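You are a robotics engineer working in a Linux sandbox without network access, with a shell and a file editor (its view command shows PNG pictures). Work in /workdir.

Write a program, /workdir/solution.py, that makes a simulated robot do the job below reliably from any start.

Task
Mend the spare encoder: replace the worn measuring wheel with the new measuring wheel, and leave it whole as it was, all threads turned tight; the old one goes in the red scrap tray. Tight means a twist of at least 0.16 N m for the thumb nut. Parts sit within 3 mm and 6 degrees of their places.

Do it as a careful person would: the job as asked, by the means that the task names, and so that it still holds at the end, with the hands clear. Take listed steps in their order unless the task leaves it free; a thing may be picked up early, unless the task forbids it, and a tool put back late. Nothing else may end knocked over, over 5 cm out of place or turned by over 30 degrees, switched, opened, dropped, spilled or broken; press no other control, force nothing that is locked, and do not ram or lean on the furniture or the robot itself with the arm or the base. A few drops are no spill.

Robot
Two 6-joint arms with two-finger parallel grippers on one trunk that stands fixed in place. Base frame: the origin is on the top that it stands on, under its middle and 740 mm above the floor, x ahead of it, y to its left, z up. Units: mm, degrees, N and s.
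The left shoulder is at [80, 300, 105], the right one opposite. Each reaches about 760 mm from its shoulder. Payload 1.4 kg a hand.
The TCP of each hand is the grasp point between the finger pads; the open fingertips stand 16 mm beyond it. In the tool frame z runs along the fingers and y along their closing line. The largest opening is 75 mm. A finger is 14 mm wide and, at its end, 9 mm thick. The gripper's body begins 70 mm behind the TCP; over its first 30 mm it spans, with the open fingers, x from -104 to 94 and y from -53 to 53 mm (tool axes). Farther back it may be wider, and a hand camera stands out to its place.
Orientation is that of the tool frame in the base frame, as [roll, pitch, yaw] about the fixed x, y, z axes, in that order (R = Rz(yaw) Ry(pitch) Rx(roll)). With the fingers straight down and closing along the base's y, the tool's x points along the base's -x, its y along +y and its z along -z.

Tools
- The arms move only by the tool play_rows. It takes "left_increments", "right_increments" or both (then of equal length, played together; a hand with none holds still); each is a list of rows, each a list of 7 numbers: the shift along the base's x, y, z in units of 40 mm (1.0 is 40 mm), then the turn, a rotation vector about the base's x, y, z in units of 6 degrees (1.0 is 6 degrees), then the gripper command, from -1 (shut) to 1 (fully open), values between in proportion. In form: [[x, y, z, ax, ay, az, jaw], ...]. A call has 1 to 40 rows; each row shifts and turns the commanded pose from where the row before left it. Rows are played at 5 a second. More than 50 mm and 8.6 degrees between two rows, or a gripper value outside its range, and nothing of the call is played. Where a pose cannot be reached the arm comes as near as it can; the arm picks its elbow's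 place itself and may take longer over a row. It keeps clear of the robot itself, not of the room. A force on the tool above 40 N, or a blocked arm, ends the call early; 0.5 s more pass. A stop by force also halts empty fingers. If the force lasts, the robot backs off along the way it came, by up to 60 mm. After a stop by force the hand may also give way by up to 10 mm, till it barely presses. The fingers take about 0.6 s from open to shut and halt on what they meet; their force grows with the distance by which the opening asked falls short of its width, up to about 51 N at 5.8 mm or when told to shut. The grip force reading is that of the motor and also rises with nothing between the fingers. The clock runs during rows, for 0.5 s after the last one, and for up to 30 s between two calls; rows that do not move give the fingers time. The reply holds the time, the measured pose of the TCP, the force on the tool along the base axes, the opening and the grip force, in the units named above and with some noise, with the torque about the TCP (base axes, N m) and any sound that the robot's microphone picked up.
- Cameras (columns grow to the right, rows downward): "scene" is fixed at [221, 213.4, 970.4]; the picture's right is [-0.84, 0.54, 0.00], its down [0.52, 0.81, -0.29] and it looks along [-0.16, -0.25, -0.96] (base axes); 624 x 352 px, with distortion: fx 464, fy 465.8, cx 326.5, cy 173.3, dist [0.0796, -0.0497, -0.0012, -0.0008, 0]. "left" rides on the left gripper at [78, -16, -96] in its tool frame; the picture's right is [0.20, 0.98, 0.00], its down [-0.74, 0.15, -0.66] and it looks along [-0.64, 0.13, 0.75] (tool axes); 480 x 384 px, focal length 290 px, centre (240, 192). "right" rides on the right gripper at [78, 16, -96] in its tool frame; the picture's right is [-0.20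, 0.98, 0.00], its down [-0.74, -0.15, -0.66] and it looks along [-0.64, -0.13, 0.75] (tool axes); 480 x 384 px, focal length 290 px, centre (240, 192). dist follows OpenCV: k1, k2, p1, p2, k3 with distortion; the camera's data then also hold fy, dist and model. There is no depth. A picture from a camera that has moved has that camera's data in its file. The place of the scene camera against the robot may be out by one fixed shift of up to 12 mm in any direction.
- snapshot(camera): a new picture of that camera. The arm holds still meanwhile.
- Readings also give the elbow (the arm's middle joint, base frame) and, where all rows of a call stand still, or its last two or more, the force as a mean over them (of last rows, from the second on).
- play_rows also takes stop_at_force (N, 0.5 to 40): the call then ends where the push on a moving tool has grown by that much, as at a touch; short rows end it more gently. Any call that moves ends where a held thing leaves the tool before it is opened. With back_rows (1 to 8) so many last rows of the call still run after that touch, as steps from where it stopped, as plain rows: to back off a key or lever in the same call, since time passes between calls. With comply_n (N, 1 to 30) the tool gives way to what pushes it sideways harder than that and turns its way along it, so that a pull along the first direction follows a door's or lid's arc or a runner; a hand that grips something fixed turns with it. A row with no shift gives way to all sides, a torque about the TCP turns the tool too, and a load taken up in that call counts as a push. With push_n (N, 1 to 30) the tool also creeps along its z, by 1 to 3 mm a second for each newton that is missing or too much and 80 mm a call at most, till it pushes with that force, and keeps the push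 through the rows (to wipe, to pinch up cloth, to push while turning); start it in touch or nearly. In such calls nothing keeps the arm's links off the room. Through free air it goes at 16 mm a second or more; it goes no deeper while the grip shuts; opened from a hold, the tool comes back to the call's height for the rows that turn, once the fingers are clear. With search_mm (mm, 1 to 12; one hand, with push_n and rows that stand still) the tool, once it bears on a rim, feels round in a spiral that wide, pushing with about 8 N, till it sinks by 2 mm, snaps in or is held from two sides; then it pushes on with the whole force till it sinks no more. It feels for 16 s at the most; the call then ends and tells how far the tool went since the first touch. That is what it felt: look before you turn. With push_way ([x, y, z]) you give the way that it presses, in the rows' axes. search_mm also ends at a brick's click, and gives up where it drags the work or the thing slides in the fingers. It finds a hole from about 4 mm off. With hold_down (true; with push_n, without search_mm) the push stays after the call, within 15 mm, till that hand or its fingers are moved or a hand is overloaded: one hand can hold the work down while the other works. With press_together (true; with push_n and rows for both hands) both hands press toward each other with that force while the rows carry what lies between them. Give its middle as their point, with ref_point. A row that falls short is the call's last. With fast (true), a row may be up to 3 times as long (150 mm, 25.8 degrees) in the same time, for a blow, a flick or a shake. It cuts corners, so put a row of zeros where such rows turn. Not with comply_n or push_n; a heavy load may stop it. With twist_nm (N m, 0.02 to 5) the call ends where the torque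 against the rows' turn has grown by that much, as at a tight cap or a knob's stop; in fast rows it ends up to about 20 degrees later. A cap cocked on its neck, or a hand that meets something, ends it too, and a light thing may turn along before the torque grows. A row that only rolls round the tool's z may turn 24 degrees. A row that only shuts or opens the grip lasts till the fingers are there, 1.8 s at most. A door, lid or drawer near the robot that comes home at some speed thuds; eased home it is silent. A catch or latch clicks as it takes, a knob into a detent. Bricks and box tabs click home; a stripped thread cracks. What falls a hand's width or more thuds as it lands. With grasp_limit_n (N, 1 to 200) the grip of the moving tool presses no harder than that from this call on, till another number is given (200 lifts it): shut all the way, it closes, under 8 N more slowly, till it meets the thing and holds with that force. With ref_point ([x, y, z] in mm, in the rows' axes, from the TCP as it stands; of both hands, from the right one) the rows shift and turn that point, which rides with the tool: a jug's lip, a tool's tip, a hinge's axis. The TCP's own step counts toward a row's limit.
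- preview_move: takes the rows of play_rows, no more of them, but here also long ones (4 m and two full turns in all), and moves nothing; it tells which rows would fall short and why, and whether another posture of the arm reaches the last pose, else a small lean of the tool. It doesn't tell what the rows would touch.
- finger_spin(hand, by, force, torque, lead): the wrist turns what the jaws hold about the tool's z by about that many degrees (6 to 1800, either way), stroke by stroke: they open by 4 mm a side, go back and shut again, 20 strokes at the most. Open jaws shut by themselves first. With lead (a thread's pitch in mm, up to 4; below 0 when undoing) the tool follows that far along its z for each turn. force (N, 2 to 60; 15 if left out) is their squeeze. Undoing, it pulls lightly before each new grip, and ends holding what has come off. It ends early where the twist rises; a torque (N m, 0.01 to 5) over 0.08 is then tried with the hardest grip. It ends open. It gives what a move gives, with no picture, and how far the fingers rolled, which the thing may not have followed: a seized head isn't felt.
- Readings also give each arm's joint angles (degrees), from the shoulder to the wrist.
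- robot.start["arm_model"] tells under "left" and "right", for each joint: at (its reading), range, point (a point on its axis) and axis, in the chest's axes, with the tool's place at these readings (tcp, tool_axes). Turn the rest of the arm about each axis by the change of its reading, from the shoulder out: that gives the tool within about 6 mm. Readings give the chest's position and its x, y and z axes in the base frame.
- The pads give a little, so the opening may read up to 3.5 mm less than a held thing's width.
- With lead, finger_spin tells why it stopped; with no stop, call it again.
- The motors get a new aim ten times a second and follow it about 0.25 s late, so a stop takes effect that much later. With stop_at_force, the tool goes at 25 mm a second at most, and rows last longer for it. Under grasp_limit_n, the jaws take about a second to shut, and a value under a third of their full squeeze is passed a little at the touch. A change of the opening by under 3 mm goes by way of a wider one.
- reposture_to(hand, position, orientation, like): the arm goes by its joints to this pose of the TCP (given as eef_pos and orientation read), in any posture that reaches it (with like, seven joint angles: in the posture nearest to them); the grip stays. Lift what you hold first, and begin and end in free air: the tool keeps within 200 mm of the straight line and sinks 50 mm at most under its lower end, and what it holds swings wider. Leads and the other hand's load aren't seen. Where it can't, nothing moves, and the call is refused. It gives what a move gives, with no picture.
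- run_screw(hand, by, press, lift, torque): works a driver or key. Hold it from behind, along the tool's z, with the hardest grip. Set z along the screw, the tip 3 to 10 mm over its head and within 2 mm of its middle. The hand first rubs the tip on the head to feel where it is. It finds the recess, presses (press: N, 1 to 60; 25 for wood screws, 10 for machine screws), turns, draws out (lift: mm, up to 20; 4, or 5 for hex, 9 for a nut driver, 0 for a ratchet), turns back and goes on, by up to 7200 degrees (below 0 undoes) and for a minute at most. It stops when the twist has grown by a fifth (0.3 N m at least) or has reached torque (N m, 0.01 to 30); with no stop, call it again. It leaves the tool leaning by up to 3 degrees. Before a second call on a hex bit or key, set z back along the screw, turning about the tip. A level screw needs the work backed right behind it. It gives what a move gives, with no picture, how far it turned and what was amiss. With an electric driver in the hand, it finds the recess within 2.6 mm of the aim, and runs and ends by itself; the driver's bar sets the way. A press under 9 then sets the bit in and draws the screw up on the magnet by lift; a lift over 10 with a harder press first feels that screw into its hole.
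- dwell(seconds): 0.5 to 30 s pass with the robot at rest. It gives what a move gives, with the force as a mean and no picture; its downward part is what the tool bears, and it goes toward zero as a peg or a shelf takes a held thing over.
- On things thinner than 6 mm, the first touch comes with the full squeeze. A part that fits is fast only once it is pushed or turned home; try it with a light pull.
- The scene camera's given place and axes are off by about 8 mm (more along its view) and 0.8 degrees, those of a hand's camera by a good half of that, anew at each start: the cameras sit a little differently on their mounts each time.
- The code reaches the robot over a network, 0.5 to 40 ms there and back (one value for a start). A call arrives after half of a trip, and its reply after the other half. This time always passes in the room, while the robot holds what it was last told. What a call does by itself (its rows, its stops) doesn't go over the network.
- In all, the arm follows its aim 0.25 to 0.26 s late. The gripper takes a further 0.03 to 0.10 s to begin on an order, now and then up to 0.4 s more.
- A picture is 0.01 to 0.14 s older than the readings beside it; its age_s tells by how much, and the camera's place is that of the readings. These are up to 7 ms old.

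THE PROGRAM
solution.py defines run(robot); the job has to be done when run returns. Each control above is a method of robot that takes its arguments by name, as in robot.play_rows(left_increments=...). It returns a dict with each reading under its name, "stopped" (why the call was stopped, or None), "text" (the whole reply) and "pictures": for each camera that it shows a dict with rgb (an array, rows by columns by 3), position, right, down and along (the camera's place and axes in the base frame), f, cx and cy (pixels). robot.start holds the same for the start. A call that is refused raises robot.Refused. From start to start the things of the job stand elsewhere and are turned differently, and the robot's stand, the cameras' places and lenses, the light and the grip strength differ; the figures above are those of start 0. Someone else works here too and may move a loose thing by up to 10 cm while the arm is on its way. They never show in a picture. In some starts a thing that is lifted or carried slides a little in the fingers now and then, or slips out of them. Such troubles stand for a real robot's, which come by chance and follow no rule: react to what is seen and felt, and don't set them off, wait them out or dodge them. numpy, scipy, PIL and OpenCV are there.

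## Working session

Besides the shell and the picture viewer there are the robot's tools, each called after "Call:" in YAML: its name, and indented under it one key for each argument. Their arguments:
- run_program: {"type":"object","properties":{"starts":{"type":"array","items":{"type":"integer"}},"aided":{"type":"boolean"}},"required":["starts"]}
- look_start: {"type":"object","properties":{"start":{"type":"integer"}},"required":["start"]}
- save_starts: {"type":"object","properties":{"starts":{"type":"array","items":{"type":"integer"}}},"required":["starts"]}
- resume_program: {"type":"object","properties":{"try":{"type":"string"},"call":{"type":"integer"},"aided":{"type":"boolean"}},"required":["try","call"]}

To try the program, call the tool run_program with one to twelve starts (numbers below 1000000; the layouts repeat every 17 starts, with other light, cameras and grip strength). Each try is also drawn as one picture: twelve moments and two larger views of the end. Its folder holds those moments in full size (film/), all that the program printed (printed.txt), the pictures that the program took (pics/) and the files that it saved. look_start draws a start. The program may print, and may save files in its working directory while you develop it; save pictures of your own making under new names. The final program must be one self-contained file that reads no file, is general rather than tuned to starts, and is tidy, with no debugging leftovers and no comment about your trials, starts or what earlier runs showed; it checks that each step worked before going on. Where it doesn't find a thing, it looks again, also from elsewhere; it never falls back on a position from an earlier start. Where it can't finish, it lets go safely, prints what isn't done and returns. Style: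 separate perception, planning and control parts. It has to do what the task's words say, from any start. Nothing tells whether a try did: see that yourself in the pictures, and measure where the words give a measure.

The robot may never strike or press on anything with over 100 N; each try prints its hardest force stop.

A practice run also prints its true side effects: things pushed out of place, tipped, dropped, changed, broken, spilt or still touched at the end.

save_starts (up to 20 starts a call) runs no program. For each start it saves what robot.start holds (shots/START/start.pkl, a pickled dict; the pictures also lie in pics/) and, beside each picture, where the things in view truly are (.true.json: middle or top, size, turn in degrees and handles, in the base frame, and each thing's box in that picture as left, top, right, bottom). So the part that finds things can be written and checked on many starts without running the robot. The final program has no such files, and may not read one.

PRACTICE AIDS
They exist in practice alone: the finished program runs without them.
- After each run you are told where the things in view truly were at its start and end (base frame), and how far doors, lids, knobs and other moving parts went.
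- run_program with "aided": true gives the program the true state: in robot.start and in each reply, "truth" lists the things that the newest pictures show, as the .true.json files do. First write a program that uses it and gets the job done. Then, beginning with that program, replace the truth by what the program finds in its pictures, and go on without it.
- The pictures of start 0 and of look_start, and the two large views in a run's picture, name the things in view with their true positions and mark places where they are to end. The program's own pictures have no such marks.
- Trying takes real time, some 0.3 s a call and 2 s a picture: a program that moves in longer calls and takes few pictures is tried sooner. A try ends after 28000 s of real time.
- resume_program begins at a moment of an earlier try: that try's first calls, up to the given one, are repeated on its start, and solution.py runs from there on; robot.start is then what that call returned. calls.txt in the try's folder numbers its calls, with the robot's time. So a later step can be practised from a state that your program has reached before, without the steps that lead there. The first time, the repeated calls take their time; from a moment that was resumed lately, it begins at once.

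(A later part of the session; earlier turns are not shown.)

```bash
cd /workdir; cat src/f_control.py
```

```text
# =====================================================================================
# Control: one hand, moved in the true frame
# =====================================================================================

ROW_SHIFT, ROW_TURN, MOST_ROWS = 40.0, 6.0, 40
MOST_LEAD = np.array([10, 10, 20, 4, 4, 4])
TOUCH_LEAD = 6.0            # the arm presses with about 1 N for each mm by which the command leads
DRAG_FORCE = 6.0
SHOULDER_HEIGHT = 105.0
BACKLASH = 10.0             # lead that friction may swallow where the way reverses


def between(start, end, shift_step, turn_step):
    """Evenly spaced poses after start, up to end."""
    change = difference(start, end)
    count = max(1, int(np.ceil(max(length(change[:3]) / shift_step, length(change[3:]) / turn_step))))
    return [nudged(start, change[:3] * k / count, change[3:] * k / count) for k in range(1, count + 1)]


class Hand:
    """An arm with its gripper and camera."""

    def __init__(self, robot, side):
        self.robot, self.side, self.reply = robot, side, robot.start
        self.foot = np.array(robot.start["arm_model"][side]["point"][0], float) * [1, 1, 0]
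        self.rest = self.command = self.reading
        self.asked_opening = FULL_OPENING
        self.mount = designed_mount(side)
        self.error, self.error_bearing = np.zeros(6), 0.0       # how far the tool truly lies from its reading
        self.lag = None                                         # how far it trails the command on its way down
        self.droop = 8.0                                        # and on its way up
        self.trail = []                                         # the routes by which it came from its rest
        self.load, self.hold = None, None                       # the part held, and its pose in the tool frame

    def read(self, name):
        return self.reply[f"{self.side}_{name}"]

    @property
    def reading(self):
        turn = Rotation.from_euler("xyz", self.read("orientation"), degrees=True).as_rotvec(degrees=True)
        return pose(self.read("eef_pos"), turn)

    @property
    def opening(self):
        return self.read("grip_width")

    @property
    def tool(self):
        return self._corrected(self.reading, 1)

    @property
    def height(self):
        return self.tool[2, 3]

    @property
    def camera(self):
        return self.tool @ self.mount

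    @property
    def aim(self):
        """The commanded pose in the true frame."""
        return self._corrected(self.command, 1)

    @property
    def carried(self):
        """The pose of the part held."""
        return self.tool @ self.hold

    @property
    def hang(self):
        """How far the fingertips or their load reach below the TCP."""
        return max(FINGER_REACH, self.height - self.load.lowest(self.carried) if self.load else 0)

    def _corrected(self, tool, sign):
        """The error added or taken off; its tilt swings round with the arm."""
        read_place = place_of(tool) - (self.error[:3] if sign < 0 else 0)
        swing = pose(turn=(0, 0, bearing(read_place - self.foot) - self.error_bearing))
        return nudged(tool, sign * self.error[:3], sign * carry(swing, self.error[3:]))

    def learn(self, true_tool):
        self.error = difference(self.reading, true_tool)
        self.error_bearing = bearing(place_of(self.reading) - self.foot)

    def learn_depth(self, felt_height):
        """A touch tells the load's height, and with that its place along the camera's line of sight."""
        sight, surprise = place_of(self.carried) - place_of(self.camera), felt_height - self.carried[2, 3]
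        self.hold = inverse(self.tool) @ nudged(self.carried, 0.7 * surprise * sight / sight[2])

    def look(self, with_fingers=False):
        picture = Picture(self.robot.snapshot(camera=self.side)["pictures"][self.side])
        if not with_fingers:
            cover_fingers(picture, self.mount, self.opening)
        return picture

    def _rows(self, steps):
        rows, last = [], self.command
        for target, opening in steps:
            command = self._corrected(target, -1)
            change = difference(last, command) / ([ROW_SHIFT] * 3 + [ROW_TURN] * 3)
            rows.append([*change.round(6).tolist(), float(np.clip(2 * opening / FULL_OPENING - 1, -1, 1))])
            last = command
        return {f"{self.side}_increments": rows}, last

    def play(self, steps, **options):
        """Play (true pose, opening) rows; returns why the call was cut short, or None."""
        for first in range(0, len(steps), MOST_ROWS):
            batch = steps[first:first + MOST_ROWS]
            rows, self.command = self._rows(batch)
            self.asked_opening = batch[-1][1]
            self.reply = self.robot.play_rows(**rows, **options)
            hitch = self.reply["stopped"] or ("out of reach" if "out of reach" in self.reply["text"] else None)
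            if hitch:
                self.command = self.reading
            if self.load and self.opening < self.load.grip_width - 9:
                part, self.load = self.load, None
                raise Retry(f"the {part.name} slipped out of the fingers")
            if hitch:
                return hitch
        return None

    def _steps(self, targets, speed, opening=None):
        steps, last = [], self.aim
        for target in targets:
            steps += between(last, target, speed / 5, 8.0)
            last = target
        return [(step, self.asked_opening if opening is None else opening) for step in steps]

    def preview(self, *targets):
        """Through how many of these poses the arm would get, and whether any posture of it reaches the last."""
        rows, _ = self._rows([(target, self.asked_opening) for target in targets])
        verdict = self.robot.preview_move(**rows)["text"]
        shortfall = re.search(r"short.*?row (\d+)", verdict, re.DOTALL)
        return int(shortfall[1]) - 1 if shortfall else len(targets), "no clear posture" not in verdict

    def reaches(self, *targets):
        return self.preview(*targets)[0] == len(targets)

    def move(self, *targets, speed=120.0, **options):
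        return self.play(self._steps(targets, speed), **options)

    def travel(self, route):
        self.lag = None
        self.trail.append(route)
        return self.move(*route, speed=150)

    def grip(self, opening, **options):
        return self.play([(self.aim, opening)] * 2, **options)

    def grasp(self, part, place):
        """Shut on a part that has this pose."""
        self.grip(SHUT)
        if not -6 < self.opening - part.width_when(place) < 2.5:
            self.grip(opening_for(max(part.width_when(place), self.opening)))
            raise Retry(f"the fingers missed the {part.name}")
        self.load, self.hold = part, inverse(self.tool) @ place
        self.hold[1, 3] = 0.0

    def release(self):
        self.relax()
        self.load = None
        self.grip(opening_for(self.opening + 2))

    def _steer(self, target, shift, gain):
        """Move the command by a shift and by a share of what the tool misses the target by."""
        lead = difference(target, self.aim) + gain * difference(self.tool, target)
        lead = np.clip(lead, -MOST_LEAD, MOST_LEAD)
        lead[2] = self.aim[2, 3] + shift - target[2, 3]
        return self.move(nudged(target, lead[:3], lead[3:]))

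    def settle(self, target, within=0.8, degrees=0.8, tries=5):
        """Lead the command on until friction has let the tool come to the target."""
        for _ in range(tries):
            miss = difference(self.tool, target)
            if length(miss[:2]) < within and abs(miss[2]) < 2 * within and length(miss[3:]) < degrees:
                return
            self._steer(target, 0.8 * miss[2], 0.8)

    def lower(self, line, height, step=4.0, gain=0.7):
        """Go down to a height along the vertical through a pose; tells whether something stopped the tool."""
        moving = False
        if self.lag is None:
            self.lag = self.height - self.aim[2, 3] + BACKLASH
        while self.height > height + 0.5:
            if self.surplus > TOUCH_LEAD:
                return True
            before, drop = self.height, min(step, self.height - height)
            drop = drop if moving else max(drop, 2.0)
            if self._steer(line, -drop, gain if self.surplus < 2 else 0):
                return True
            moving = before - self.height > 0.7 * drop
            if moving:
                self.lag = self.height - self.aim[2, 3]
        return False

    @property
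    def surplus(self):
        """How much farther the command has gone down than the tool has followed it."""
        return self.height - self.aim[2, 3] - (self.lag or 0)

    def relax(self):
        """Take the command back so far that the tool bears on nothing."""
        if self.surplus > 0:
            self.move(raised(self.aim, self.surplus + 1))

    def ease_off(self):
        """Lift the tool just clear of what it bears on, since fingers that scrape the table jolt the arm."""
        if self.surplus > 1.5:
            clear = self.height + 1.2
            self.relax()
            for _ in range(8):
                if self.height > clear:
                    break
                self.move(raised(self.aim, 1.5))

    def rise(self, height, speed=50.0):
        """Go straight up to at least this height; tells whether the tool got there."""
        self.lag = None
        while self.height < height and self.aim[2, 3] - self.height < 20:
            goal = max(height + self.droop, self.aim[2, 3] + height - self.height) + 1
            if self.move(raised(self.aim, goal - self.aim[2, 3]), speed=speed):
                break
        return self.height > height - 3

    def wiggle(self, shift, roll, tilt):
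        """Circle, roll and rock the load while it bears on something, to let it find its way."""
        centre, pivot = self.aim, place_of(self.aim @ self.hold)
        poses = [nudged(centre, size * shift * direction(60.0 * k),
                        size * tilt * direction(-45.0 * k) + [0, 0, size * roll * np.sin(k * np.pi / 6)], pivot)
                 for k, size in enumerate(np.interp(np.arange(25), (0, 3, 20, 24), (0, 1, 1, 0)))]
        self.play([(step, self.asked_opening) for step in poses])

    def drag(self, way, distance):
        """Bear lightly on what the fingertips touch and draw it along; returns how far it came."""
        def gone():
            return (carry(self.tool, (0, 0, FINGER_REACH)) - start) * [1, 1, 0]

        start = carry(self.tool, (0, 0, FINGER_REACH))
        for _ in range(12):
            lift, ahead = np.clip(0.5 * (self.read("wrist_force")[2] - DRAG_FORCE), -2, 4), nudged(self.aim, 12 * way)
            if gone() @ way > distance or not self.reaches(ahead, raised(ahead, 30)):
                break
            if self.move(nudged(self.aim, 6 * way + [0, 0, lift])):
                break
        self.move(nudged(self.aim, min(0, difference(self.aim, self.tool)[:3] @ way) * way))
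        return gone()

    def sidestep(self):
        """Leave a spot from which the robot allows no way straight up."""
        for angle in range(0, 360, 45):
            beside = nudged(self.aim, 12 * direction(angle) + [0, 0, 8])
            if self.reaches(beside, raised(beside, 30)):
                self.move(beside, raised(beside, 30), speed=40)
                return

    def roll_till_it_sinks(self):
        """Turn a hexagonal bore that bears on its shaft until the two match."""
        start = self.height
        for _ in range(16):
            self.move(*self.turning(4))
            if start - self.height > 2:
                return

    def turning(self, angle, rate=8.0):
        """Poses that turn the command about the upright axis of what is held, following the thread."""
        centre = place_of(self.aim) + (place_of(self.carried) - place_of(self.tool) if self.load else 0)
        count = int(np.ceil(abs(angle) / rate))
        return [nudged(self.aim, (0, 0, PITCH * turn / 360), (0, 0, turn), centre)
                for turn in np.linspace(0, angle, count + 1)[1:]]

    def regrip(self, target, lead, opening):
        """Open, roll back to the target and shut again; returns a better lead for the next time."""
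        self.load = None
        self.play([(self.aim, opening)] + self._steps([nudged(target, lead[:3], lead[3:])], 120, opening))
        lead = np.clip(lead + 0.6 * difference(self.tool, target), -MOST_LEAD, MOST_LEAD)
        self.settle(target, 2.0, 2.5, tries=2)
        self.grip(SHUT)
        return lead

    def comes_up(self):
        """Pull lightly on what is held; tells whether it followed."""
        start, before = self.aim, self.height
        self.move(raised(start, 14), speed=25)
        print("rise", round(self.height - before, 1))  # DEBUG
        if self.height - before > 4:
            return True
        self.move(start)
        return False

    def outlines(self):
        """Point sets whose hulls hold the gripper and the arm's links."""
        cube, ball = np.array(list(product((-1, 1), repeat=3))), cylinder_points(1, -0.7, 0.7)
        shoulder, elbow = np.array([self.foot + [0, 0, SHOULDER_HEIGHT], self.read("elbow")]) + self.error[:3]
        wrist = carry(self.tool, (-45, 0, -240))
        return [carry(self.tool, cube * (140, 75, 130) + (10, 0, -110)),
                np.vstack([shoulder + 45 * ball, elbow + 60 * ball]), np.vstack([elbow + 60 * ball, wrist + 60 * ball])]
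```

```bash
cd /workdir; sed -n 1,330p src/z_job.py
```

```text
# =====================================================================================
# The job
# =====================================================================================

TRIES = 12
STROKE, MOST_STROKES = 120.0, 32
SNUG_TWIST, FINAL_TWIST = 0.15, 0.4     # both beyond what the joints' friction shows


class Job:
    def __init__(self, robot):
        self.robot = robot
        self.hands = [Hand(robot, "left"), Hand(robot, "right")]
        self.hand = self.fitter = self.hands[0]     # the one at work, and the one that takes the encoder apart
        self.layout = Layout({hand.side: hand.foot for hand in self.hands}, extent_of(self.hand.rest, self.hand.foot))
        self.backdrop = None                        # the scene at the start, less all that is loose
        self.attempt = 0                            # how often the present step has failed

    # ----- moving

    def hands_for(self, place, wanted=None):
        """The hands, the better placed one first; the one that is wanted has a head start."""
        return sorted(self.hands, key=lambda hand: length(place - hand.foot) - 220 * (hand is wanted))

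    def route(self, target, *onward):
        """A way to the target that the arm can follow, and on through the other poses, or None."""
        hand = self.hand
        for way in self.layout.routes(hand.side, hand.tool, target, hand.hang + hand.droop):
            reached, within_reach = hand.preview(*way, *onward)
            if reached == len(way) + len(onward):
                return way
            if onward and (reached >= len(way) - 1 or not within_reach):     # no other way would help
                break
        return None

    def travel(self, way):
        hitch = self.hand.travel(way) if way else "no way found"
        if hitch:
            raise Retry(f"the {self.hand.side} arm did not get through ({hitch})")

    def go(self, target):
        self.travel(self.route(target))

    def go_to_rest(self):
        hand, rest = self.hand, nudged(self.hand.rest, self.layout.origin)
        if length(place_of(hand.tool) - place_of(rest)) > 30:
            while (way := self.route(rest)) is None and hand.trail:     # the only way out may be the way in
                way_in = hand.trail.pop()
                hand.move(*(self.layout.passable(hand.side, tool, hand.hang + hand.droop) for tool in way_in[::-1]))
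            self.travel(way)
        hand.trail.clear()

    def use(self, hand):
        """Put this hand to work, with the other one out of its way."""
        if hand is not self.hand:
            self.go_to_rest()
            self.hand = hand

    def withdraw(self):
        """Rise clear of everything, letting go of whatever is fast."""
        hand = self.hand
        if hand.asked_opening == SHUT and not hand.load:
            hand.grip(opening_for(hand.opening))
        if hand.rise(self.layout.safe_height(place_of(hand.tool), hand.hang), speed=40):
            return
        if self.layout.from_axis(place_of(hand.tool)) > 60:
            hand.sidestep()
        elif hand.load and hand.carried[2, 3] < STUD_TOP and self.layout.from_axis(place_of(hand.carried)) < 10:
            hand.move(hand.tool)
            hand.release()
            self.withdraw()

    def natural_heading(self):
        """The hand's heading at the encoder; a step that is begun anew comes from another side."""
        return self.layout.outward(self.hand.side, self.layout.on_axis(0)) + (0, 15, -15)[self.attempt % 3]

    def hover(self, tools, height, onward=(0, 0, 0)):
        """Go to above the first of these poses that the arm can work at, by way of its rest if need be.

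        The work may lead on by a shift.  Returns that pose, or None.
        """
        for tool in tools[:40]:
            outward = 6 * direction(self.layout.outward(self.hand.side, place_of(tool)))
            nearby = (nudged(tool, shift) for shift in (-outward, outward, np.add(onward, (0, 0, -6))))
            way = self.route(raised(tool, height), tool, *nearby)
            if way:
                print("hover", self.hand.side, place_of(tool), "heading", round(wrapped(heading_of(tool) - bearing(outward))), "lean", round(lean_of(tool)), "rank", [t is tool for t in tools].index(True))  # DEBUG
                self.travel(way)
                return tool
        if tools and self.hand.trail:
            self.go_to_rest()
            return self.hover(tools, height, onward)
        return None

    def hover_with_load(self, place, height):
        """Go to above a place; returns the tool's pose for laying the load down there."""
        hand = self.hand
        tools = self.layout.put_downs(hand.side, hand.load, hand.hold, opening_for(hand.opening), place)
        tool = self.hover(tools, height)
        if tool is None:
            raise Retry(f"the {hand.side} arm finds no way to lay the {hand.load.name} down")
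        return tool

    # ----- looking

    def scene_view(self):
        picture = Picture(self.robot.snapshot(camera="scene")["pictures"]["scene"])
        picture.backdrop = self.backdrop
        for hand in self.hands:
            for points in hand.outlines():
                picture.cover(carry(inverse(picture.stated_pose), points))
        return picture, picture.stated_pose

    def wide_views(self):
        """Pictures of the table with their cameras, from above and from the hands, as these turn to several sides."""
        self.go_to_rest()
        yield self.scene_view()
        for hand in [self.hand] if self.hand.load else self.hands:
            self.use(hand)
            yield hand.look(), hand.camera
            for swing in (0, 40, 80, 120):
                heading = -np.sign(hand.foot[1]) * swing
                lookout = tool_pose(self.layout.foot(hand.side) + 165 * direction(heading) + [0, 0, 135], heading)
                if self.route(lookout):
                    self.go(lookout)
                    yield hand.look(), hand.camera
                    yield self.scene_view()

    def spot(self, thing, picture, camera):
        """Where a picture shows a thing lying on the table, or None."""
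        hand, layout = self.hand, self.layout
        for place, solids in layout.fixtures()[:None if picture.backdrop is None else 1]:
            cover_solids(picture, camera, place, solids)
        if hand.load:
            cover_solids(picture, camera, hand.carried, hand.load.solids)
        view = TopView(picture, camera, thing.height / 2)
        place = view.spot(thing, layout.likelihood(thing, view.fixtures_show))
        print("spot", thing.name, place, round(view.best, 2))  # DEBUG
        return place

    def search(self, thing, *views):
        """Find a thing on the table, in these views or else in further ones."""
        for picture, camera in chain(views, self.wide_views()):
            place = self.spot(thing, picture, camera)
            if place is not None:
                self.layout.places[thing] = place
                return
        self.layout.ruled_out.clear()
        raise Retry(f"the {thing.name} is nowhere to be seen")

    def locate(self, part):
        """Find a part that is not where it was, on the spindle or on the table."""
        self.use(self.fitter)
        self.visit_encoder(part)
        if part not in self.layout.places:
            self.search(part)

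    def calibrate(self, hand):
        """Find how the camera sits on a hand, against other backgrounds if need be."""
        picture = Picture(self.robot.start["pictures"][hand.side])
        for turn in (25, -25, 50):
            fit = find_mount(picture, hand.side, hand.opening)
            print("mount", fit.share, difference(hand.mount, fit.pose))  # DEBUG
            if fit.share > 0.8:
                hand.mount = fit.pose
                return
            hand.move(nudged(hand.rest, turn=(0, 0, -np.sign(hand.foot[1]) * turn)))
            picture = hand.look(with_fingers=True)
        raise Trouble(f"the {hand.side} camera does not make out its own fingers")

    def survey(self):
        layout, first = self.layout, Picture(self.robot.start["pictures"]["scene"])
        layout.origin = TopView(first, first.stated_pose, 0).robot_place(layout.feet.values())
        for hand in self.hands:
            self.calibrate(hand)
            hand.learn(nudged(hand.reading, layout.origin))
        backdrop, overhead = self.scene_view()
        for picture, camera in self.wide_views():
            view = TopView(picture, camera, PLATE_TOP)
            plate = view.plate()
            if plate is not None:
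                break
        else:
            raise Trouble("the encoder is nowhere to be seen")
        layout.settle_on(plate, view.room())
        print("encoder", place_of(plate), layout.origin)  # DEBUG
        self.fitter = min(self.hands, key=lambda hand: layout.from_axis(layout.foot(hand.side)))
        for thing in (TRAY, NEW_WHEEL):
            self.search(thing, (picture, camera))
            cover_solids(backdrop, overhead, pose(layout.places[thing]), [(1.4 * thing.radius, 0, thing.height)])
        self.backdrop = backdrop

    def sight_load(self, picture):
        """Measure how the part sits in the fingers."""
        hand, part = self.hand, self.hand.load
        if abs(lean_of(stance_with(hand.hold))) < MOST_LEAN:
            fit = find_held(picture, hand.mount, part, hand.hold)
            print("held", part.name, round(fit.share, 2), fit.support, place_of(fit.pose), fit.pose[:2, 2] * 57.3)  # DEBUG
            if fit.share > 0.65:
                hand.hold = fit.pose
            if part.hex_bore:
                turned, contrast = find_bore(picture, hand.mount, hand.hold)
                print("bore in hand", round(difference(hand.hold, turned)[5], 1), round(contrast, 1))  # DEBUG
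                if contrast > 14:
                    hand.hold = turned
        cover_solids(picture, hand.mount, hand.hold, part.solids)

    def sight_encoder(self, missing=None, least_majority=20):
        """Correct the hand's pose by a look at the encoder, and see whether a missing part is on its spindle."""
        hand, layout = self.hand, self.layout
        picture = hand.look()
        if hand.load:
            self.sight_load(picture)
        stacks = [layout.stack]
        if missing and missing.hex_bore and not layout.stack:
            stacks += [[(missing, height)] for height in (missing.seat, SHAFT_TOP)]
        fits = [find_encoder(picture, hand.camera, layout.encoder, stack) for stack in stacks]
        fit = max(fits, key=lambda fit: (fit.share >= 0.7, fit.majority))
        if fit.share < 0.7 or fit.majority < least_majority:
            print("bad fix", round(fit.share, 2), fit.support)  # DEBUG
            raise Retry("the encoder was not made out")
        hand.learn(layout.encoder @ inverse(fit.pose) @ hand.tool)
        print("fix", hand.error, round(fit.share, 2), fit.support)  # DEBUG
        if missing:
            height = find_on_spindle(picture, hand.camera, layout.encoder, missing)
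            if height is not None:
                layout.places[missing] = layout.on_axis(height)

    def visit_encoder(self, missing=None):
        """Look at the encoder from above, and once more if the hand proves to be far from there."""
        for least_majority in (12, 20):
            self.go(tool_pose(self.layout.on_axis(160), self.natural_heading(), 12))
            believed = self.hand.tool
            self.sight_encoder(missing, least_majority)
            if length(difference(believed, self.hand.tool)[:2]) < 15:
                break

    def give_up_place(self, part, picture):
        """A part is not where it was thought to be; the picture may show it elsewhere."""
        self.layout.ruled_out.append(self.layout.places.pop(part))
        place = self.spot(part, picture, self.hand.camera)
        if place is not None:
            self.layout.places[part] = place
        raise Retry(f"the {part.name} is not where it was")

    def sight_on_table(self, part, expected, span):
        """Measure the pose of a loose part within span pixels of where it is expected."""
        picture, camera = self.hand.look(), self.hand.camera
        if is_upright(expected):
            fit = find_part(picture, camera, part, expected, (10, 10, 4, 1.5, 1.5), span)
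            least_share = np.interp(lean_of(self.hand.tool), (10, 35), (0.6, 0.45))     # a flat view blurs the rings
        else:
            cover_solids(picture, camera, self.layout.encoder, encoder_solids(self.layout.stack))
            fit, least_share = find_outline(picture, camera, part, expected, span + 10), 0.35
        print("table", part.name, part.footing(fit.pose), round(tilt_of(fit.pose)), round(bearing(fit.pose[:3, 2])), round(fit.share, 2), round(fit.support))  # DEBUG
        if fit.share < least_share:
            self.give_up_place(part, picture)
        self.layout.ruled_out.clear()
        self.layout.places[part] = part.footing(fit.pose)
        return picture, pose(place_of(fit.pose)) if is_upright(expected) else part.settled(fit.pose)

    def study(self, part):
        """The pose of a loose part, or None if the hand cannot get a look at it.

        A part that may lie any way up is looked at from two sides.
        """
        hand, layout, views = self.hand, self.layout, []
        if part not in layout.tumbled:
            return pose(layout.places[part])
        hand.asked_opening = FULL_OPENING
        for _ in range(4):
            place = layout.places[part]
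            tools = [tool for tool in layout.viewpoints(hand.side, part)
                     if not views or abs(wrapped(heading_of(tool) - heading_of(hand.tool))) > 40]
            if len(views) == 2 or self.hover(tools, 0) is None:
                break
            picture = hand.look()
            seen = self.spot(part, picture, hand.camera)
            if seen is not None and not views and length((seen - place)[:2]) < 80:
                layout.places[part] = seen
            if length(layout.places[part] - place) < 25:
                views.append((picture, hand.camera))
        if not views:
            return None
        found = find_lying(views, part, layout.places[part])
        if found is None:
            self.give_up_place(part, views[-1][0])
        return part.settled(found)

    # ----- taking and putting

    def lower_round(self, part, grip, floor=-np.inf):
        """Bring the open fingers down round a part; by feel, if they must come close to what it lies on."""
        hand = self.hand
        hand.lower(grip, grip[2, 3] - 3.5 * (lowest_tip(grip) < floor + 3), step=6)
        miss = difference(hand.tool, grip)
        print("miss", miss, round(hand.surplus, 1))  # DEBUG
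        hand.ease_off()
        if length(miss[:2]) > 4 or miss[2] < -4:
            raise Retry(f"the fingers did not get down to the {part.name}")

    def pull_clear(self, part):
        """Draw a part that no grip reaches along the table, and have the step begun anew."""
        layout = self.layout
        for hand in self.hands_for(layout.places[part]):
            self.use(hand)
            if (found := self.study(part)) is None:
                continue
            way, hand.asked_opening = layout.way_out(part, part.footing(found)), HOOK_OPENING
            if (hook := self.hover(layout.hooks(hand.side, part, found), 40, 0.6 * PULL * way)) is None:
                continue
            hook = nudged(hook, part.middle(self.sight_on_table(part, found, 50)[1]) - part.middle(found))
            hand.lower(hook, hook[2, 3] + 14, step=12)
            hand.lower(hook, hook[2, 3] - 9, step=4)
            print("hooked", difference(hand.tool, hook), round(hand.surplus, 1), way)  # DEBUG
            layout.failed_grips.append(hook)
            if hand.height < hook[2, 3] + 8:
                layout.places[part] += hand.drag(way, PULL)
                raise Retry(f"the {part.name} had first to be drawn out of a corner")
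            self.withdraw()
        layout.ruled_out.append(layout.places.pop(part))
        raise Retry(f"what looks like the {part.name} lies out of reach")

    def reach_for_loose(self, part, wanted):
        """Bring a hand over a part on the table; returns the part's pose and the grip."""
        layout = self.layout
        if self.attempt % 3 == 2 and layout.hindered(part):
            return self.pull_clear(part)
```

```bash
cd /workdir; sed -n 330,630p src/z_job.py
```

```text
            return self.pull_clear(part)
        for hand in self.hands_for(layout.places[part], wanted):
            self.use(hand)
            if (found := self.study(part)) is not None:
                hand.asked_opening = opening_for(part.width_when(found))
                if (grip := self.hover(layout.grips(hand.side, part, found), 50)) is not None:
                    return found, grip
        return self.pull_clear(part)

    def take_from_table(self, part, wanted):
        expected, grip = self.reach_for_loose(part, wanted)
        hand, layout = self.hand, self.layout
        layout.failed_grips.append(grip)        # until it has worked
        picture, found = self.sight_on_table(part, expected, 50)
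        layout.failed_grips.pop()
        flat = None
        if part.hex_bore and is_upright(found):
            flat = bearing(find_bore(picture, hand.camera, found)[0][:3, 0])
        fallback = nudged(grip, part.middle(found) - part.middle(expected))
        grip = self.hover([*layout.grips(hand.side, part, found, flat, grip)[:30], fallback], 40)
        if grip is None:
            self.pull_clear(part)
        layout.failed_grips.append(grip)
        print("modelled gap", part.name, round(layout.clearance(hand.side, grip, layout.obstacles(part, part.footing(found)), opening_for(part.width_when(found))), 1))  # DEBUG
        hand.lower(grip, grip[2, 3] + 17, step=12)
        shift = part.middle(self.sight_on_table(part, found, 14)[1]) - part.middle(found)
        grip, found = nudged(grip, shift), nudged(found, shift)
        if layout.clearance(hand.side, grip, layout.obstacles(part, part.footing(found)), hand.opening) < 6:
            hand.grip(part.width_when(found) + 9)
        self.lower_round(part, grip, part.lowest(found))
        del layout.places[part]
        layout.laid.discard(part)
        hand.grasp(part, found @ pose(turn=(0, 0, bearing(hand.tool[:3, 1] @ found[:3, :3]))))
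        layout.failed_grips.clear()
        hand.rise(grip[2, 3] + 20)
        self.sight_load(hand.look())

    def reach_for_seated(self, part, heading):
        hand, layout = self.hand, self.layout
        hand.asked_opening = opening_for(part.grip_width)
        self.visit_encoder()
        grip = tool_at(layout.places[part], heading, stance_for(part, part.grip_lean))
        hand.move(raised(grip, layout.safe_height(place_of(grip), FINGER_REACH) - grip[2, 3]))
        hand.lower(grip, grip[2, 3] + 18, step=12)
        self.sight_encoder()
        self.lower_round(part, grip)
        return grip

    def lift_off(self, part):
        hand, layout = self.hand, self.layout
        self.reach_for_seated(part, square_heading(self.natural_heading(), layout.shaft_flat))
        hand.grasp(part, pose(layout.places.pop(part), (0, 0, layout.shaft_flat)))
        self.lift_clear()

    def lift_clear(self):
        hand = self.hand
        if not hand.rise(STUD_TOP + 6 + hand.hang, speed=30):
            raise Retry(f"the {hand.load.name} does not come off the spindle")

    def take(self, part, hand):
        """Get a part into this hand, in the grip that suits the work on the encoder."""
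        if self.layout.on_spindle(part):
            self.use(hand)
            return self.unscrew() if part is NUT else self.lift_off(part)
        for _ in range(6):
            self.take_from_table(part, hand)
            if self.hand is hand and self.grip_is_true():
                return None
            self.lay_aside(hand)
        raise Retry(f"the {part.name} does not sit well in the fingers")

    def grip_is_true(self):
        hand, stance = self.hand, stance_with(self.hand.hold)
        if hand.load is WORN_WHEEL:
            return abs(wrapped(lean_of(stance), 180)) < 25
        askew = difference(stance_for(hand.load, hand.load.grip_lean), stance)
        return length(askew[3:]) < 10 and length(askew[:3]) < 7

    def set_down(self, tool):
        """Lower the load at this pose of the tool until it is borne, and let go; returns the load's pose."""
        hand, part, layout = self.hand, self.hand.load, self.layout
        hand.lower(tool, tool[2, 3] + 20, step=15)
        if not hand.lower(tool, tool[2, 3] - 15, step=5):
            raise Retry(f"nothing bears the {part.name}")
        laid = hand.carried
        print("set down", part.footing(laid), round(tilt_of(laid)))  # DEBUG
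        layout.places[part] = part.footing(laid) * [1, 1, 0]
        layout.tumbled = layout.tumbled | {part} if tilt_of(laid) > 15 else layout.tumbled - {part}
        hand.ease_off()
        hand.release()
        layout.laid.add(part)
        hand.rise(hand.height + 30)
        return laid

    def lay_aside(self, next_hand):
        """Lay what is held on the table, where that hand can take it."""
        self.set_down(self.hover_with_load(self.layout.parking_place(self.hand.side, next_hand.side), 30))

    def put_in_tray(self):
        hand, part, layout = self.hand, self.hand.load, self.layout
        for _ in range(5):
            expected = layout.places[TRAY]
            tool = self.hover_with_load(expected + [0, 0, TRAY.floor], 85)
            picture = hand.look()
            self.sight_load(picture)
            self.search(TRAY, (picture, hand.camera))
            if length(layout.places[TRAY] - expected) < 12 and length((place_of(hand.tool) - expected)[:2]) < 40:
                laid = self.set_down(nudged(tool, layout.places[TRAY] - expected))
                way_up = pose(turn=(180 * (tilt_of(laid) > 90), 0, 0))
                at_rest = part.set_on(layout.places[part] + [0, 0, TRAY.floor], way_up)
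                picture, _ = self.sight_on_table(part, at_rest, 30)
                return self.search(TRAY, (picture, hand.camera))
        raise Retry("the tray's place stays uncertain")

    # ----- work on the spindle

    def pose_on_axis(self, height, heading):
        """The tool's pose, near this heading, that holds the load upright on the encoder's axis."""
        hand = self.hand
        angle = heading - heading_of(hand.tool) + bearing(hand.carried[:3, 0])
        if hand.load.hex_bore:
            angle += wrapped(self.layout.shaft_flat - angle, 60)
        return pose(self.layout.on_axis(height), (0, 0, angle)) @ inverse(hand.hold)

    def bring_over_stud(self, heading):
        """Line the load up just above the stud; returns the tool's pose there."""
        hand = self.hand
        self.go(self.pose_on_axis(STUD_TOP + 12 + hand.droop, heading))
        for _ in range(2):
            self.sight_encoder()
            if not self.grip_is_true():
                raise Retry(f"the {hand.load.name} has slid in the fingers")
            line = self.pose_on_axis(STUD_TOP + 5, heading_of(hand.tool))
            hand.lower(line, line[2, 3], step=4)
        print("miss", difference(hand.tool, line))  # DEBUG
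        hand.settle(line, 1.2, 1.5)
        return line

    def slide_on(self):
        hand, part = self.hand, self.hand.load
        line, heights = self.bring_over_stud(self.natural_heading()), []
        for _ in range(8):
            hand.lower(line, part.seat + hand.hang - 6, gain=0.5)
            height = hand.carried[2, 3]
            print("gap", round(height - part.seat, 1), difference(hand.tool, line))  # DEBUG
            stalled = sum(earlier < height + 1 for earlier in heights)
            heights.append(height)
            if stalled > 2 or self.layout.from_axis(place_of(hand.carried)) > 7:
                break
            # A wheel that binds on the shaft is twisted by the fingers, and slides home when they open.
            if height < (max(part.seat + 4.5, SHAFT_TOP - 2) if stalled else part.seat + 1.5):
                return self.let_go_on_spindle(part)
            if stalled and height > STUD_TOP - 5:
                hand.learn_depth(STUD_TOP)
                self.lift_clear()
                line, heights = self.bring_over_stud(self.natural_heading()), []
            elif stalled == 2 and part.hex_bore and height < SHAFT_TOP + 7:
                hand.roll_till_it_sinks()
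                line = nudged(line, turn=(0, 0, heading_of(hand.tool) - heading_of(line)), pivot=self.layout.on_axis(0))
            else:
                hand.wiggle(3, 5, 1.5)
        raise Retry(f"the {part.name} does not go down the spindle")

    def let_go_on_spindle(self, part):
        if self.hand.load:
            self.hand.release()
        self.withdraw()
        self.layout.places.pop(part, None)
        self.visit_encoder(part)
        if not self.layout.seated(part):
            raise Retry(f"the {part.name} does not sit in its place")

    def unscrew(self):
        hand = self.hand
        grip = self.reach_for_seated(NUT, self.natural_heading() - STROKE / 2)
        hand.grip(SHUT)
        lead = difference(grip, hand.aim)
        del self.layout.places[NUT]
        for _ in range(MOST_STROKES):
            hand.move(*hand.turning(STROKE))
            if hand.comes_up():
                hand.load, hand.hold = NUT, inverse(stance_for(NUT, NUT.grip_lean))
                return self.lift_clear()
            grip = raised(grip, PITCH * STROKE / 360)
            lead = hand.regrip(grip, lead, opening_for(NUT.grip_width))
        raise Retry("the thumb nut does not come off")

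    def start_thread(self, heading):
        """Press the nut on the stud and turn it until a light pull no longer lifts it."""
        hand = self.hand
        for _ in range(4):
            line = self.bring_over_stud(heading)
            hand.lower(line, NUT.seat + hand.hang, step=3, gain=0.4)
            print("nut at", place_of(hand.carried) - self.layout.on_axis(0))  # DEBUG
            hand.move(*hand.turning(-STROKE))
            print("nut at", place_of(hand.carried) - self.layout.on_axis(0))  # DEBUG
            hand.relax()
            if not hand.comes_up():
                hand.load = None
                return
            self.lift_clear()
        raise Retry("the thumb nut does not take the thread")

    def screw_on(self):
        hand, heading = self.hand, self.natural_heading() + STROKE / 2
        self.start_thread(heading)
        stance = stance_for(NUT, NUT.grip_lean)
        grip, lead = tool_at(self.layout.on_axis(THREAD_START), heading, stance), np.zeros(6)
        for _ in range(MOST_STROKES):
            lead = hand.regrip(grip, lead, opening_for(NUT.grip_width))
            if hand.move(*hand.turning(-STROKE), twist_nm=SNUG_TWIST):
                hand.regrip(nudged(grip, turn=(0, 0, -40)), lead, opening_for(NUT.grip_width))
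                before = heading_of(hand.tool)  # DEBUG
                hitch = hand.move(*hand.turning(-70, 2), twist_nm=FINAL_TWIST)
                print("final", _, hitch, before - heading_of(hand.tool))  # DEBUG
                if hitch and "torque" in hitch:
                    return self.let_go_on_spindle(NUT)
            grip = raised(grip, -min(PITCH * STROKE / 360, grip[2, 3] - NUT.seat - stance[2, 3]))
        raise Retry("the thumb nut does not come tight")

    # ----- the steps, each of which can begin from wherever its part is

    def take_off(self, part):
        if self.layout.from_axis(self.layout.places[part]) < 80:
            self.take(part, self.fitter)
            self.lay_aside(self.fitter)

    def scrap(self, part):
        """A part that has fallen into the tray is set down in it properly, if it can be got hold of."""
        if not self.layout.in_tray(part) or (part not in self.layout.laid and self.attempt < 5):
            self.take(part, self.hands_for(self.layout.places[TRAY])[0])
            self.put_in_tray()
        if not self.layout.in_tray(part):
            raise Retry(f"the {part.name} is not in the tray")

    def fit(self, part):
        """A part that has caught on the spindle is taken off, since it can be gripped truly only on the table."""
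        if not self.layout.seated(part):
            self.take_off(part)
            self.take(part, self.fitter)
            self.slide_on()

    def fasten(self, part):
        self.take(part, self.fitter)
        self.screw_on()

    def free_hand(self):
        self.withdraw()
        if self.hand.load:
            self.lay_aside(self.fitter)

    def persist(self, step, part):
        for self.attempt in range(TRIES):
            try:
                if self.attempt:
                    self.free_hand()
                if self.attempt > 1:
                    self.go_to_rest()
                if part not in self.layout.places:
                    self.locate(part)
                return step(part)
            except Retry as reason:
                print(f"Setback: {reason}.")
                self.layout.tumbled.add(part)
        raise Trouble(f"it failed {TRIES} times")

    def put_down_here(self):
        hand = self.hand
        if hand.load:
            self.set_down(raised(hand.tool, -hand.load.lowest(hand.carried)))

    def clear_off(self):
        """Leave the hands empty and away from the work, as far as that can be done."""
        for action in (self.free_hand, self.go_to_rest, self.put_down_here, self.go_to_rest):
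            try:
                action()
            except (Retry, Trouble, self.robot.Refused) as reason:
                print(f"The {self.hand.side} hand could not be cleared: {reason}.")


def run(robot):
    job = Job(robot)
    steps = [("take off", job.take_off, NUT), ("take off", job.take_off, WASHER), ("scrap", job.scrap, WORN_WHEEL),
             ("fit", job.fit, NEW_WHEEL), ("refit", job.fit, WASHER), ("tighten", job.fasten, NUT)]
    try:
        job.survey()
        while steps:
            job.persist(*steps[0][1:])
            steps.pop(0)
    except Exception as reason:     # whatever went wrong, the hands must still let go and clear off
        print(f"Stopped: {reason}.  Not done:", "; ".join(f"{verb} the {part.name}" for verb, _, part in steps))
    job.clear_off()
    if not steps:
        print("Done: the new wheel is on, the thumb nut is tight and the worn wheel is in the tray.")
```

```bash
cd /workdir; cat dev/footmap.py; ls runs | tail -40; cat dev/tail.py; cat dev/ed.py; cat dev/frames.py
```

```text
# practice only: which poses reach a wheel that lies by the left foot
def _job(robot):
    import pickle
    job = Job(robot); lay = job.layout
    lay.settle_on(pose((130, 30, 0)), None); lay.places = {}
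    out = []
    for hand in job.hands:
        job.use(hand); hand.asked_opening = 2
        near = tool_pose((200, 250, 90), lay.outward('left', np.array([147., 272, 0])), 0) if hand.side == 'left' else tool_pose((170, 170, 80), lay.outward('right', np.array([147., 272, 0])), 30)
        job.go(near)
        for spot in ((147, 272, 12),):
            spot = np.array(spot, float); natural = lay.outward(hand.side, spot)
            for tilt, toward in [(0, 0)] + list(product((15, 30, 45), range(0, 360, 45))):
                if hand.side == 'left' and toward not in (135, 180, 225) and tilt: continue
                if hand.side == 'right' and toward not in (0, 45, 90) and tilt: continue
                row = ''
                for turn in range(-105, 106, 30):
                    tool = pose(turn=tilt * direction(natural + toward - 90)) @ tool_pose((0, 0, 0), natural + turn)
                    corners = carry(tool, list(product((-7, 7), (-10, 10), (16,))))
                    w = np.exp(-(corners[:, 2] - corners[:, 2].min()) / 0.5); tip = (corners * w[:, None]).sum(0) / w.sum()
                    tool = nudged(tool, spot - tip)
                    n, ok = hand.preview(*between(hand.tool, raised(tool, 40), 40, 15), tool)
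                    full = len(between(hand.tool, raised(tool, 40), 40, 15)) + 1
                    gap = lay.clearance(hand.side, tool, lay.obstacles(NEW_WHEEL, spot), 2)
                    row += f" {'OK' if n == full else 'o.' if ok else '--'}{gap:4.0f}"
                print('Map', hand.side, spot, 'tilt', tilt, 'toward', toward, row)
    job.go_to_rest()
061_start420
061_start421
061_start422
061_start423
061_start424
061_start425
061_start426
061_start427
061_start428
061_start429
061_start430
061_start431
062_start421
062_start423
062_start430
063_start432
063_start433
063_start434
063_start435
063_start436
063_start437
063_start438
063_start439
063_start440
063_start441
063_start442
063_start443
064_start444
064_start445
064_start446
064_start447
064_start448
064_start449
064_start450
064_start451
064_start452
064_start453
064_start454
064_start455
065_start434


# ---------------- development only ----------------
import pickle as _pickle, time as _time
np.set_printoptions(precision=1, suppress=True, linewidth=170)
class _Rec:
    def __init__(s, robot):
        s.r = robot; s.start = robot.start; s.log = [('start', {}, robot.start)]; s.Refused = robot.Refused; s.out = open('trace.txt', 'w')
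    def __getattr__(s, n):
        f = getattr(s.r, n)
        def g(**k):
            import sys
            o = f(**k); s.log.append((n, k, o)); names = []; fr = sys._getframe(1)
            while fr and fr.f_code.co_name != 'run': names.append(fr.f_code.co_name); fr = fr.f_back
            line = f"{len(s.log)-1} {'<'.join(x for x in names if x not in ('play', 'move', '_job'))[:48]} "
            if 'left_eef_pos' in o:
                h = 'right' if 'right_increments' in k or k.get('hand') == 'right' else 'left'
                rows = k.get(h + '_increments'); d = np.sum(rows, 0)[:6] * [40, 40, 40, 6, 6, 6] if rows else ''
                line += f"t{o['t']} {h[0]} d{d} p{o[h+'_eef_pos']} o{o[h+'_orientation']} F{o[h+'_wrist_force']} Mz{o[h+'_moment'][2]} w{o[h+'_grip_width']} g{o[h+'_grasp_force']} "
                line += ' | '.join(l for l in o['text'].split('\n') if not l.startswith(('left_', 'right_', 'chest', 't:', 'left joints', 'right joints')))
            elif n == 'snapshot':
                t = o.get('truth') or []; t = t['things'] if isinstance(t, dict) else t
                line += k['camera'] + ' ' + '; '.join(f"{x['name'][:5]} {[int(v) for v in x['centre']]} y{x['yaw']:.0f} t{x['tilt']}" for x in t if 'centre' in x and 'tray' not in x['name'])
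            else: line += o['text'][:200]
            print(line, file=s.out, flush=True)
            return o
        return g
_job = run
def run(robot):
    import builtins
    rec = _Rec(robot); t0 = _time.time(); plain = builtins.print
    def both(*a, **k):
        if 'file' in k or str(a[0])[0].isupper(): plain(*a, **k)
        if 'file' not in k: plain('##', *a, file=rec.out, flush=True)
    globals()['print'] = both
    try: _job(rec)
    finally:
        _pickle.dump(rec.log, open('log.pkl', 'wb')); print('real time', round(_time.time() - t0))
def sub(path, old, new, count=1):
    s=open(path).read(); assert s.count(old)>=1, (path, old[:60]); 
    if count==1: assert s.count(old)==1, (path, old[:60], s.count(old))
    open(path,'w').write(s.replace(old,new))
def cut(path, a, b, new):
    s=open(path).read(); i=s.index(a); k=s.index(b,i); open(path,'w').write(s[:i]+new+s[k:])
A,B,C,D,E,F,Z=['/workdir/src/'+n+'.py' for n in ('a_geometry','b_edges','c_models','d_table','e_planning','f_control','z_job')]
import sys, pickle, numpy as np, cv2
log = pickle.load(open(f'runs/{sys.argv[1]}/log.pkl', 'rb')); ims = []
for n in map(int, sys.argv[2:]):
    name, k, o = log[n]; im = cv2.resize(np.ascontiguousarray(o['pictures'][k['camera']]['rgb']), (600, 480), interpolation=cv2.INTER_CUBIC)
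    cv2.putText(im, str(n), (5, 22), 0, 0.7, (255, 0, 0), 2); ims.append(im)
while len(ims) > 2 and len(ims) % 2: ims.append(ims[0] * 0)
cv2.imwrite('dev/v.png', np.vstack([np.hstack(ims[i:i + 2]) for i in range(0, len(ims), 2)])[:, :, ::-1])
```

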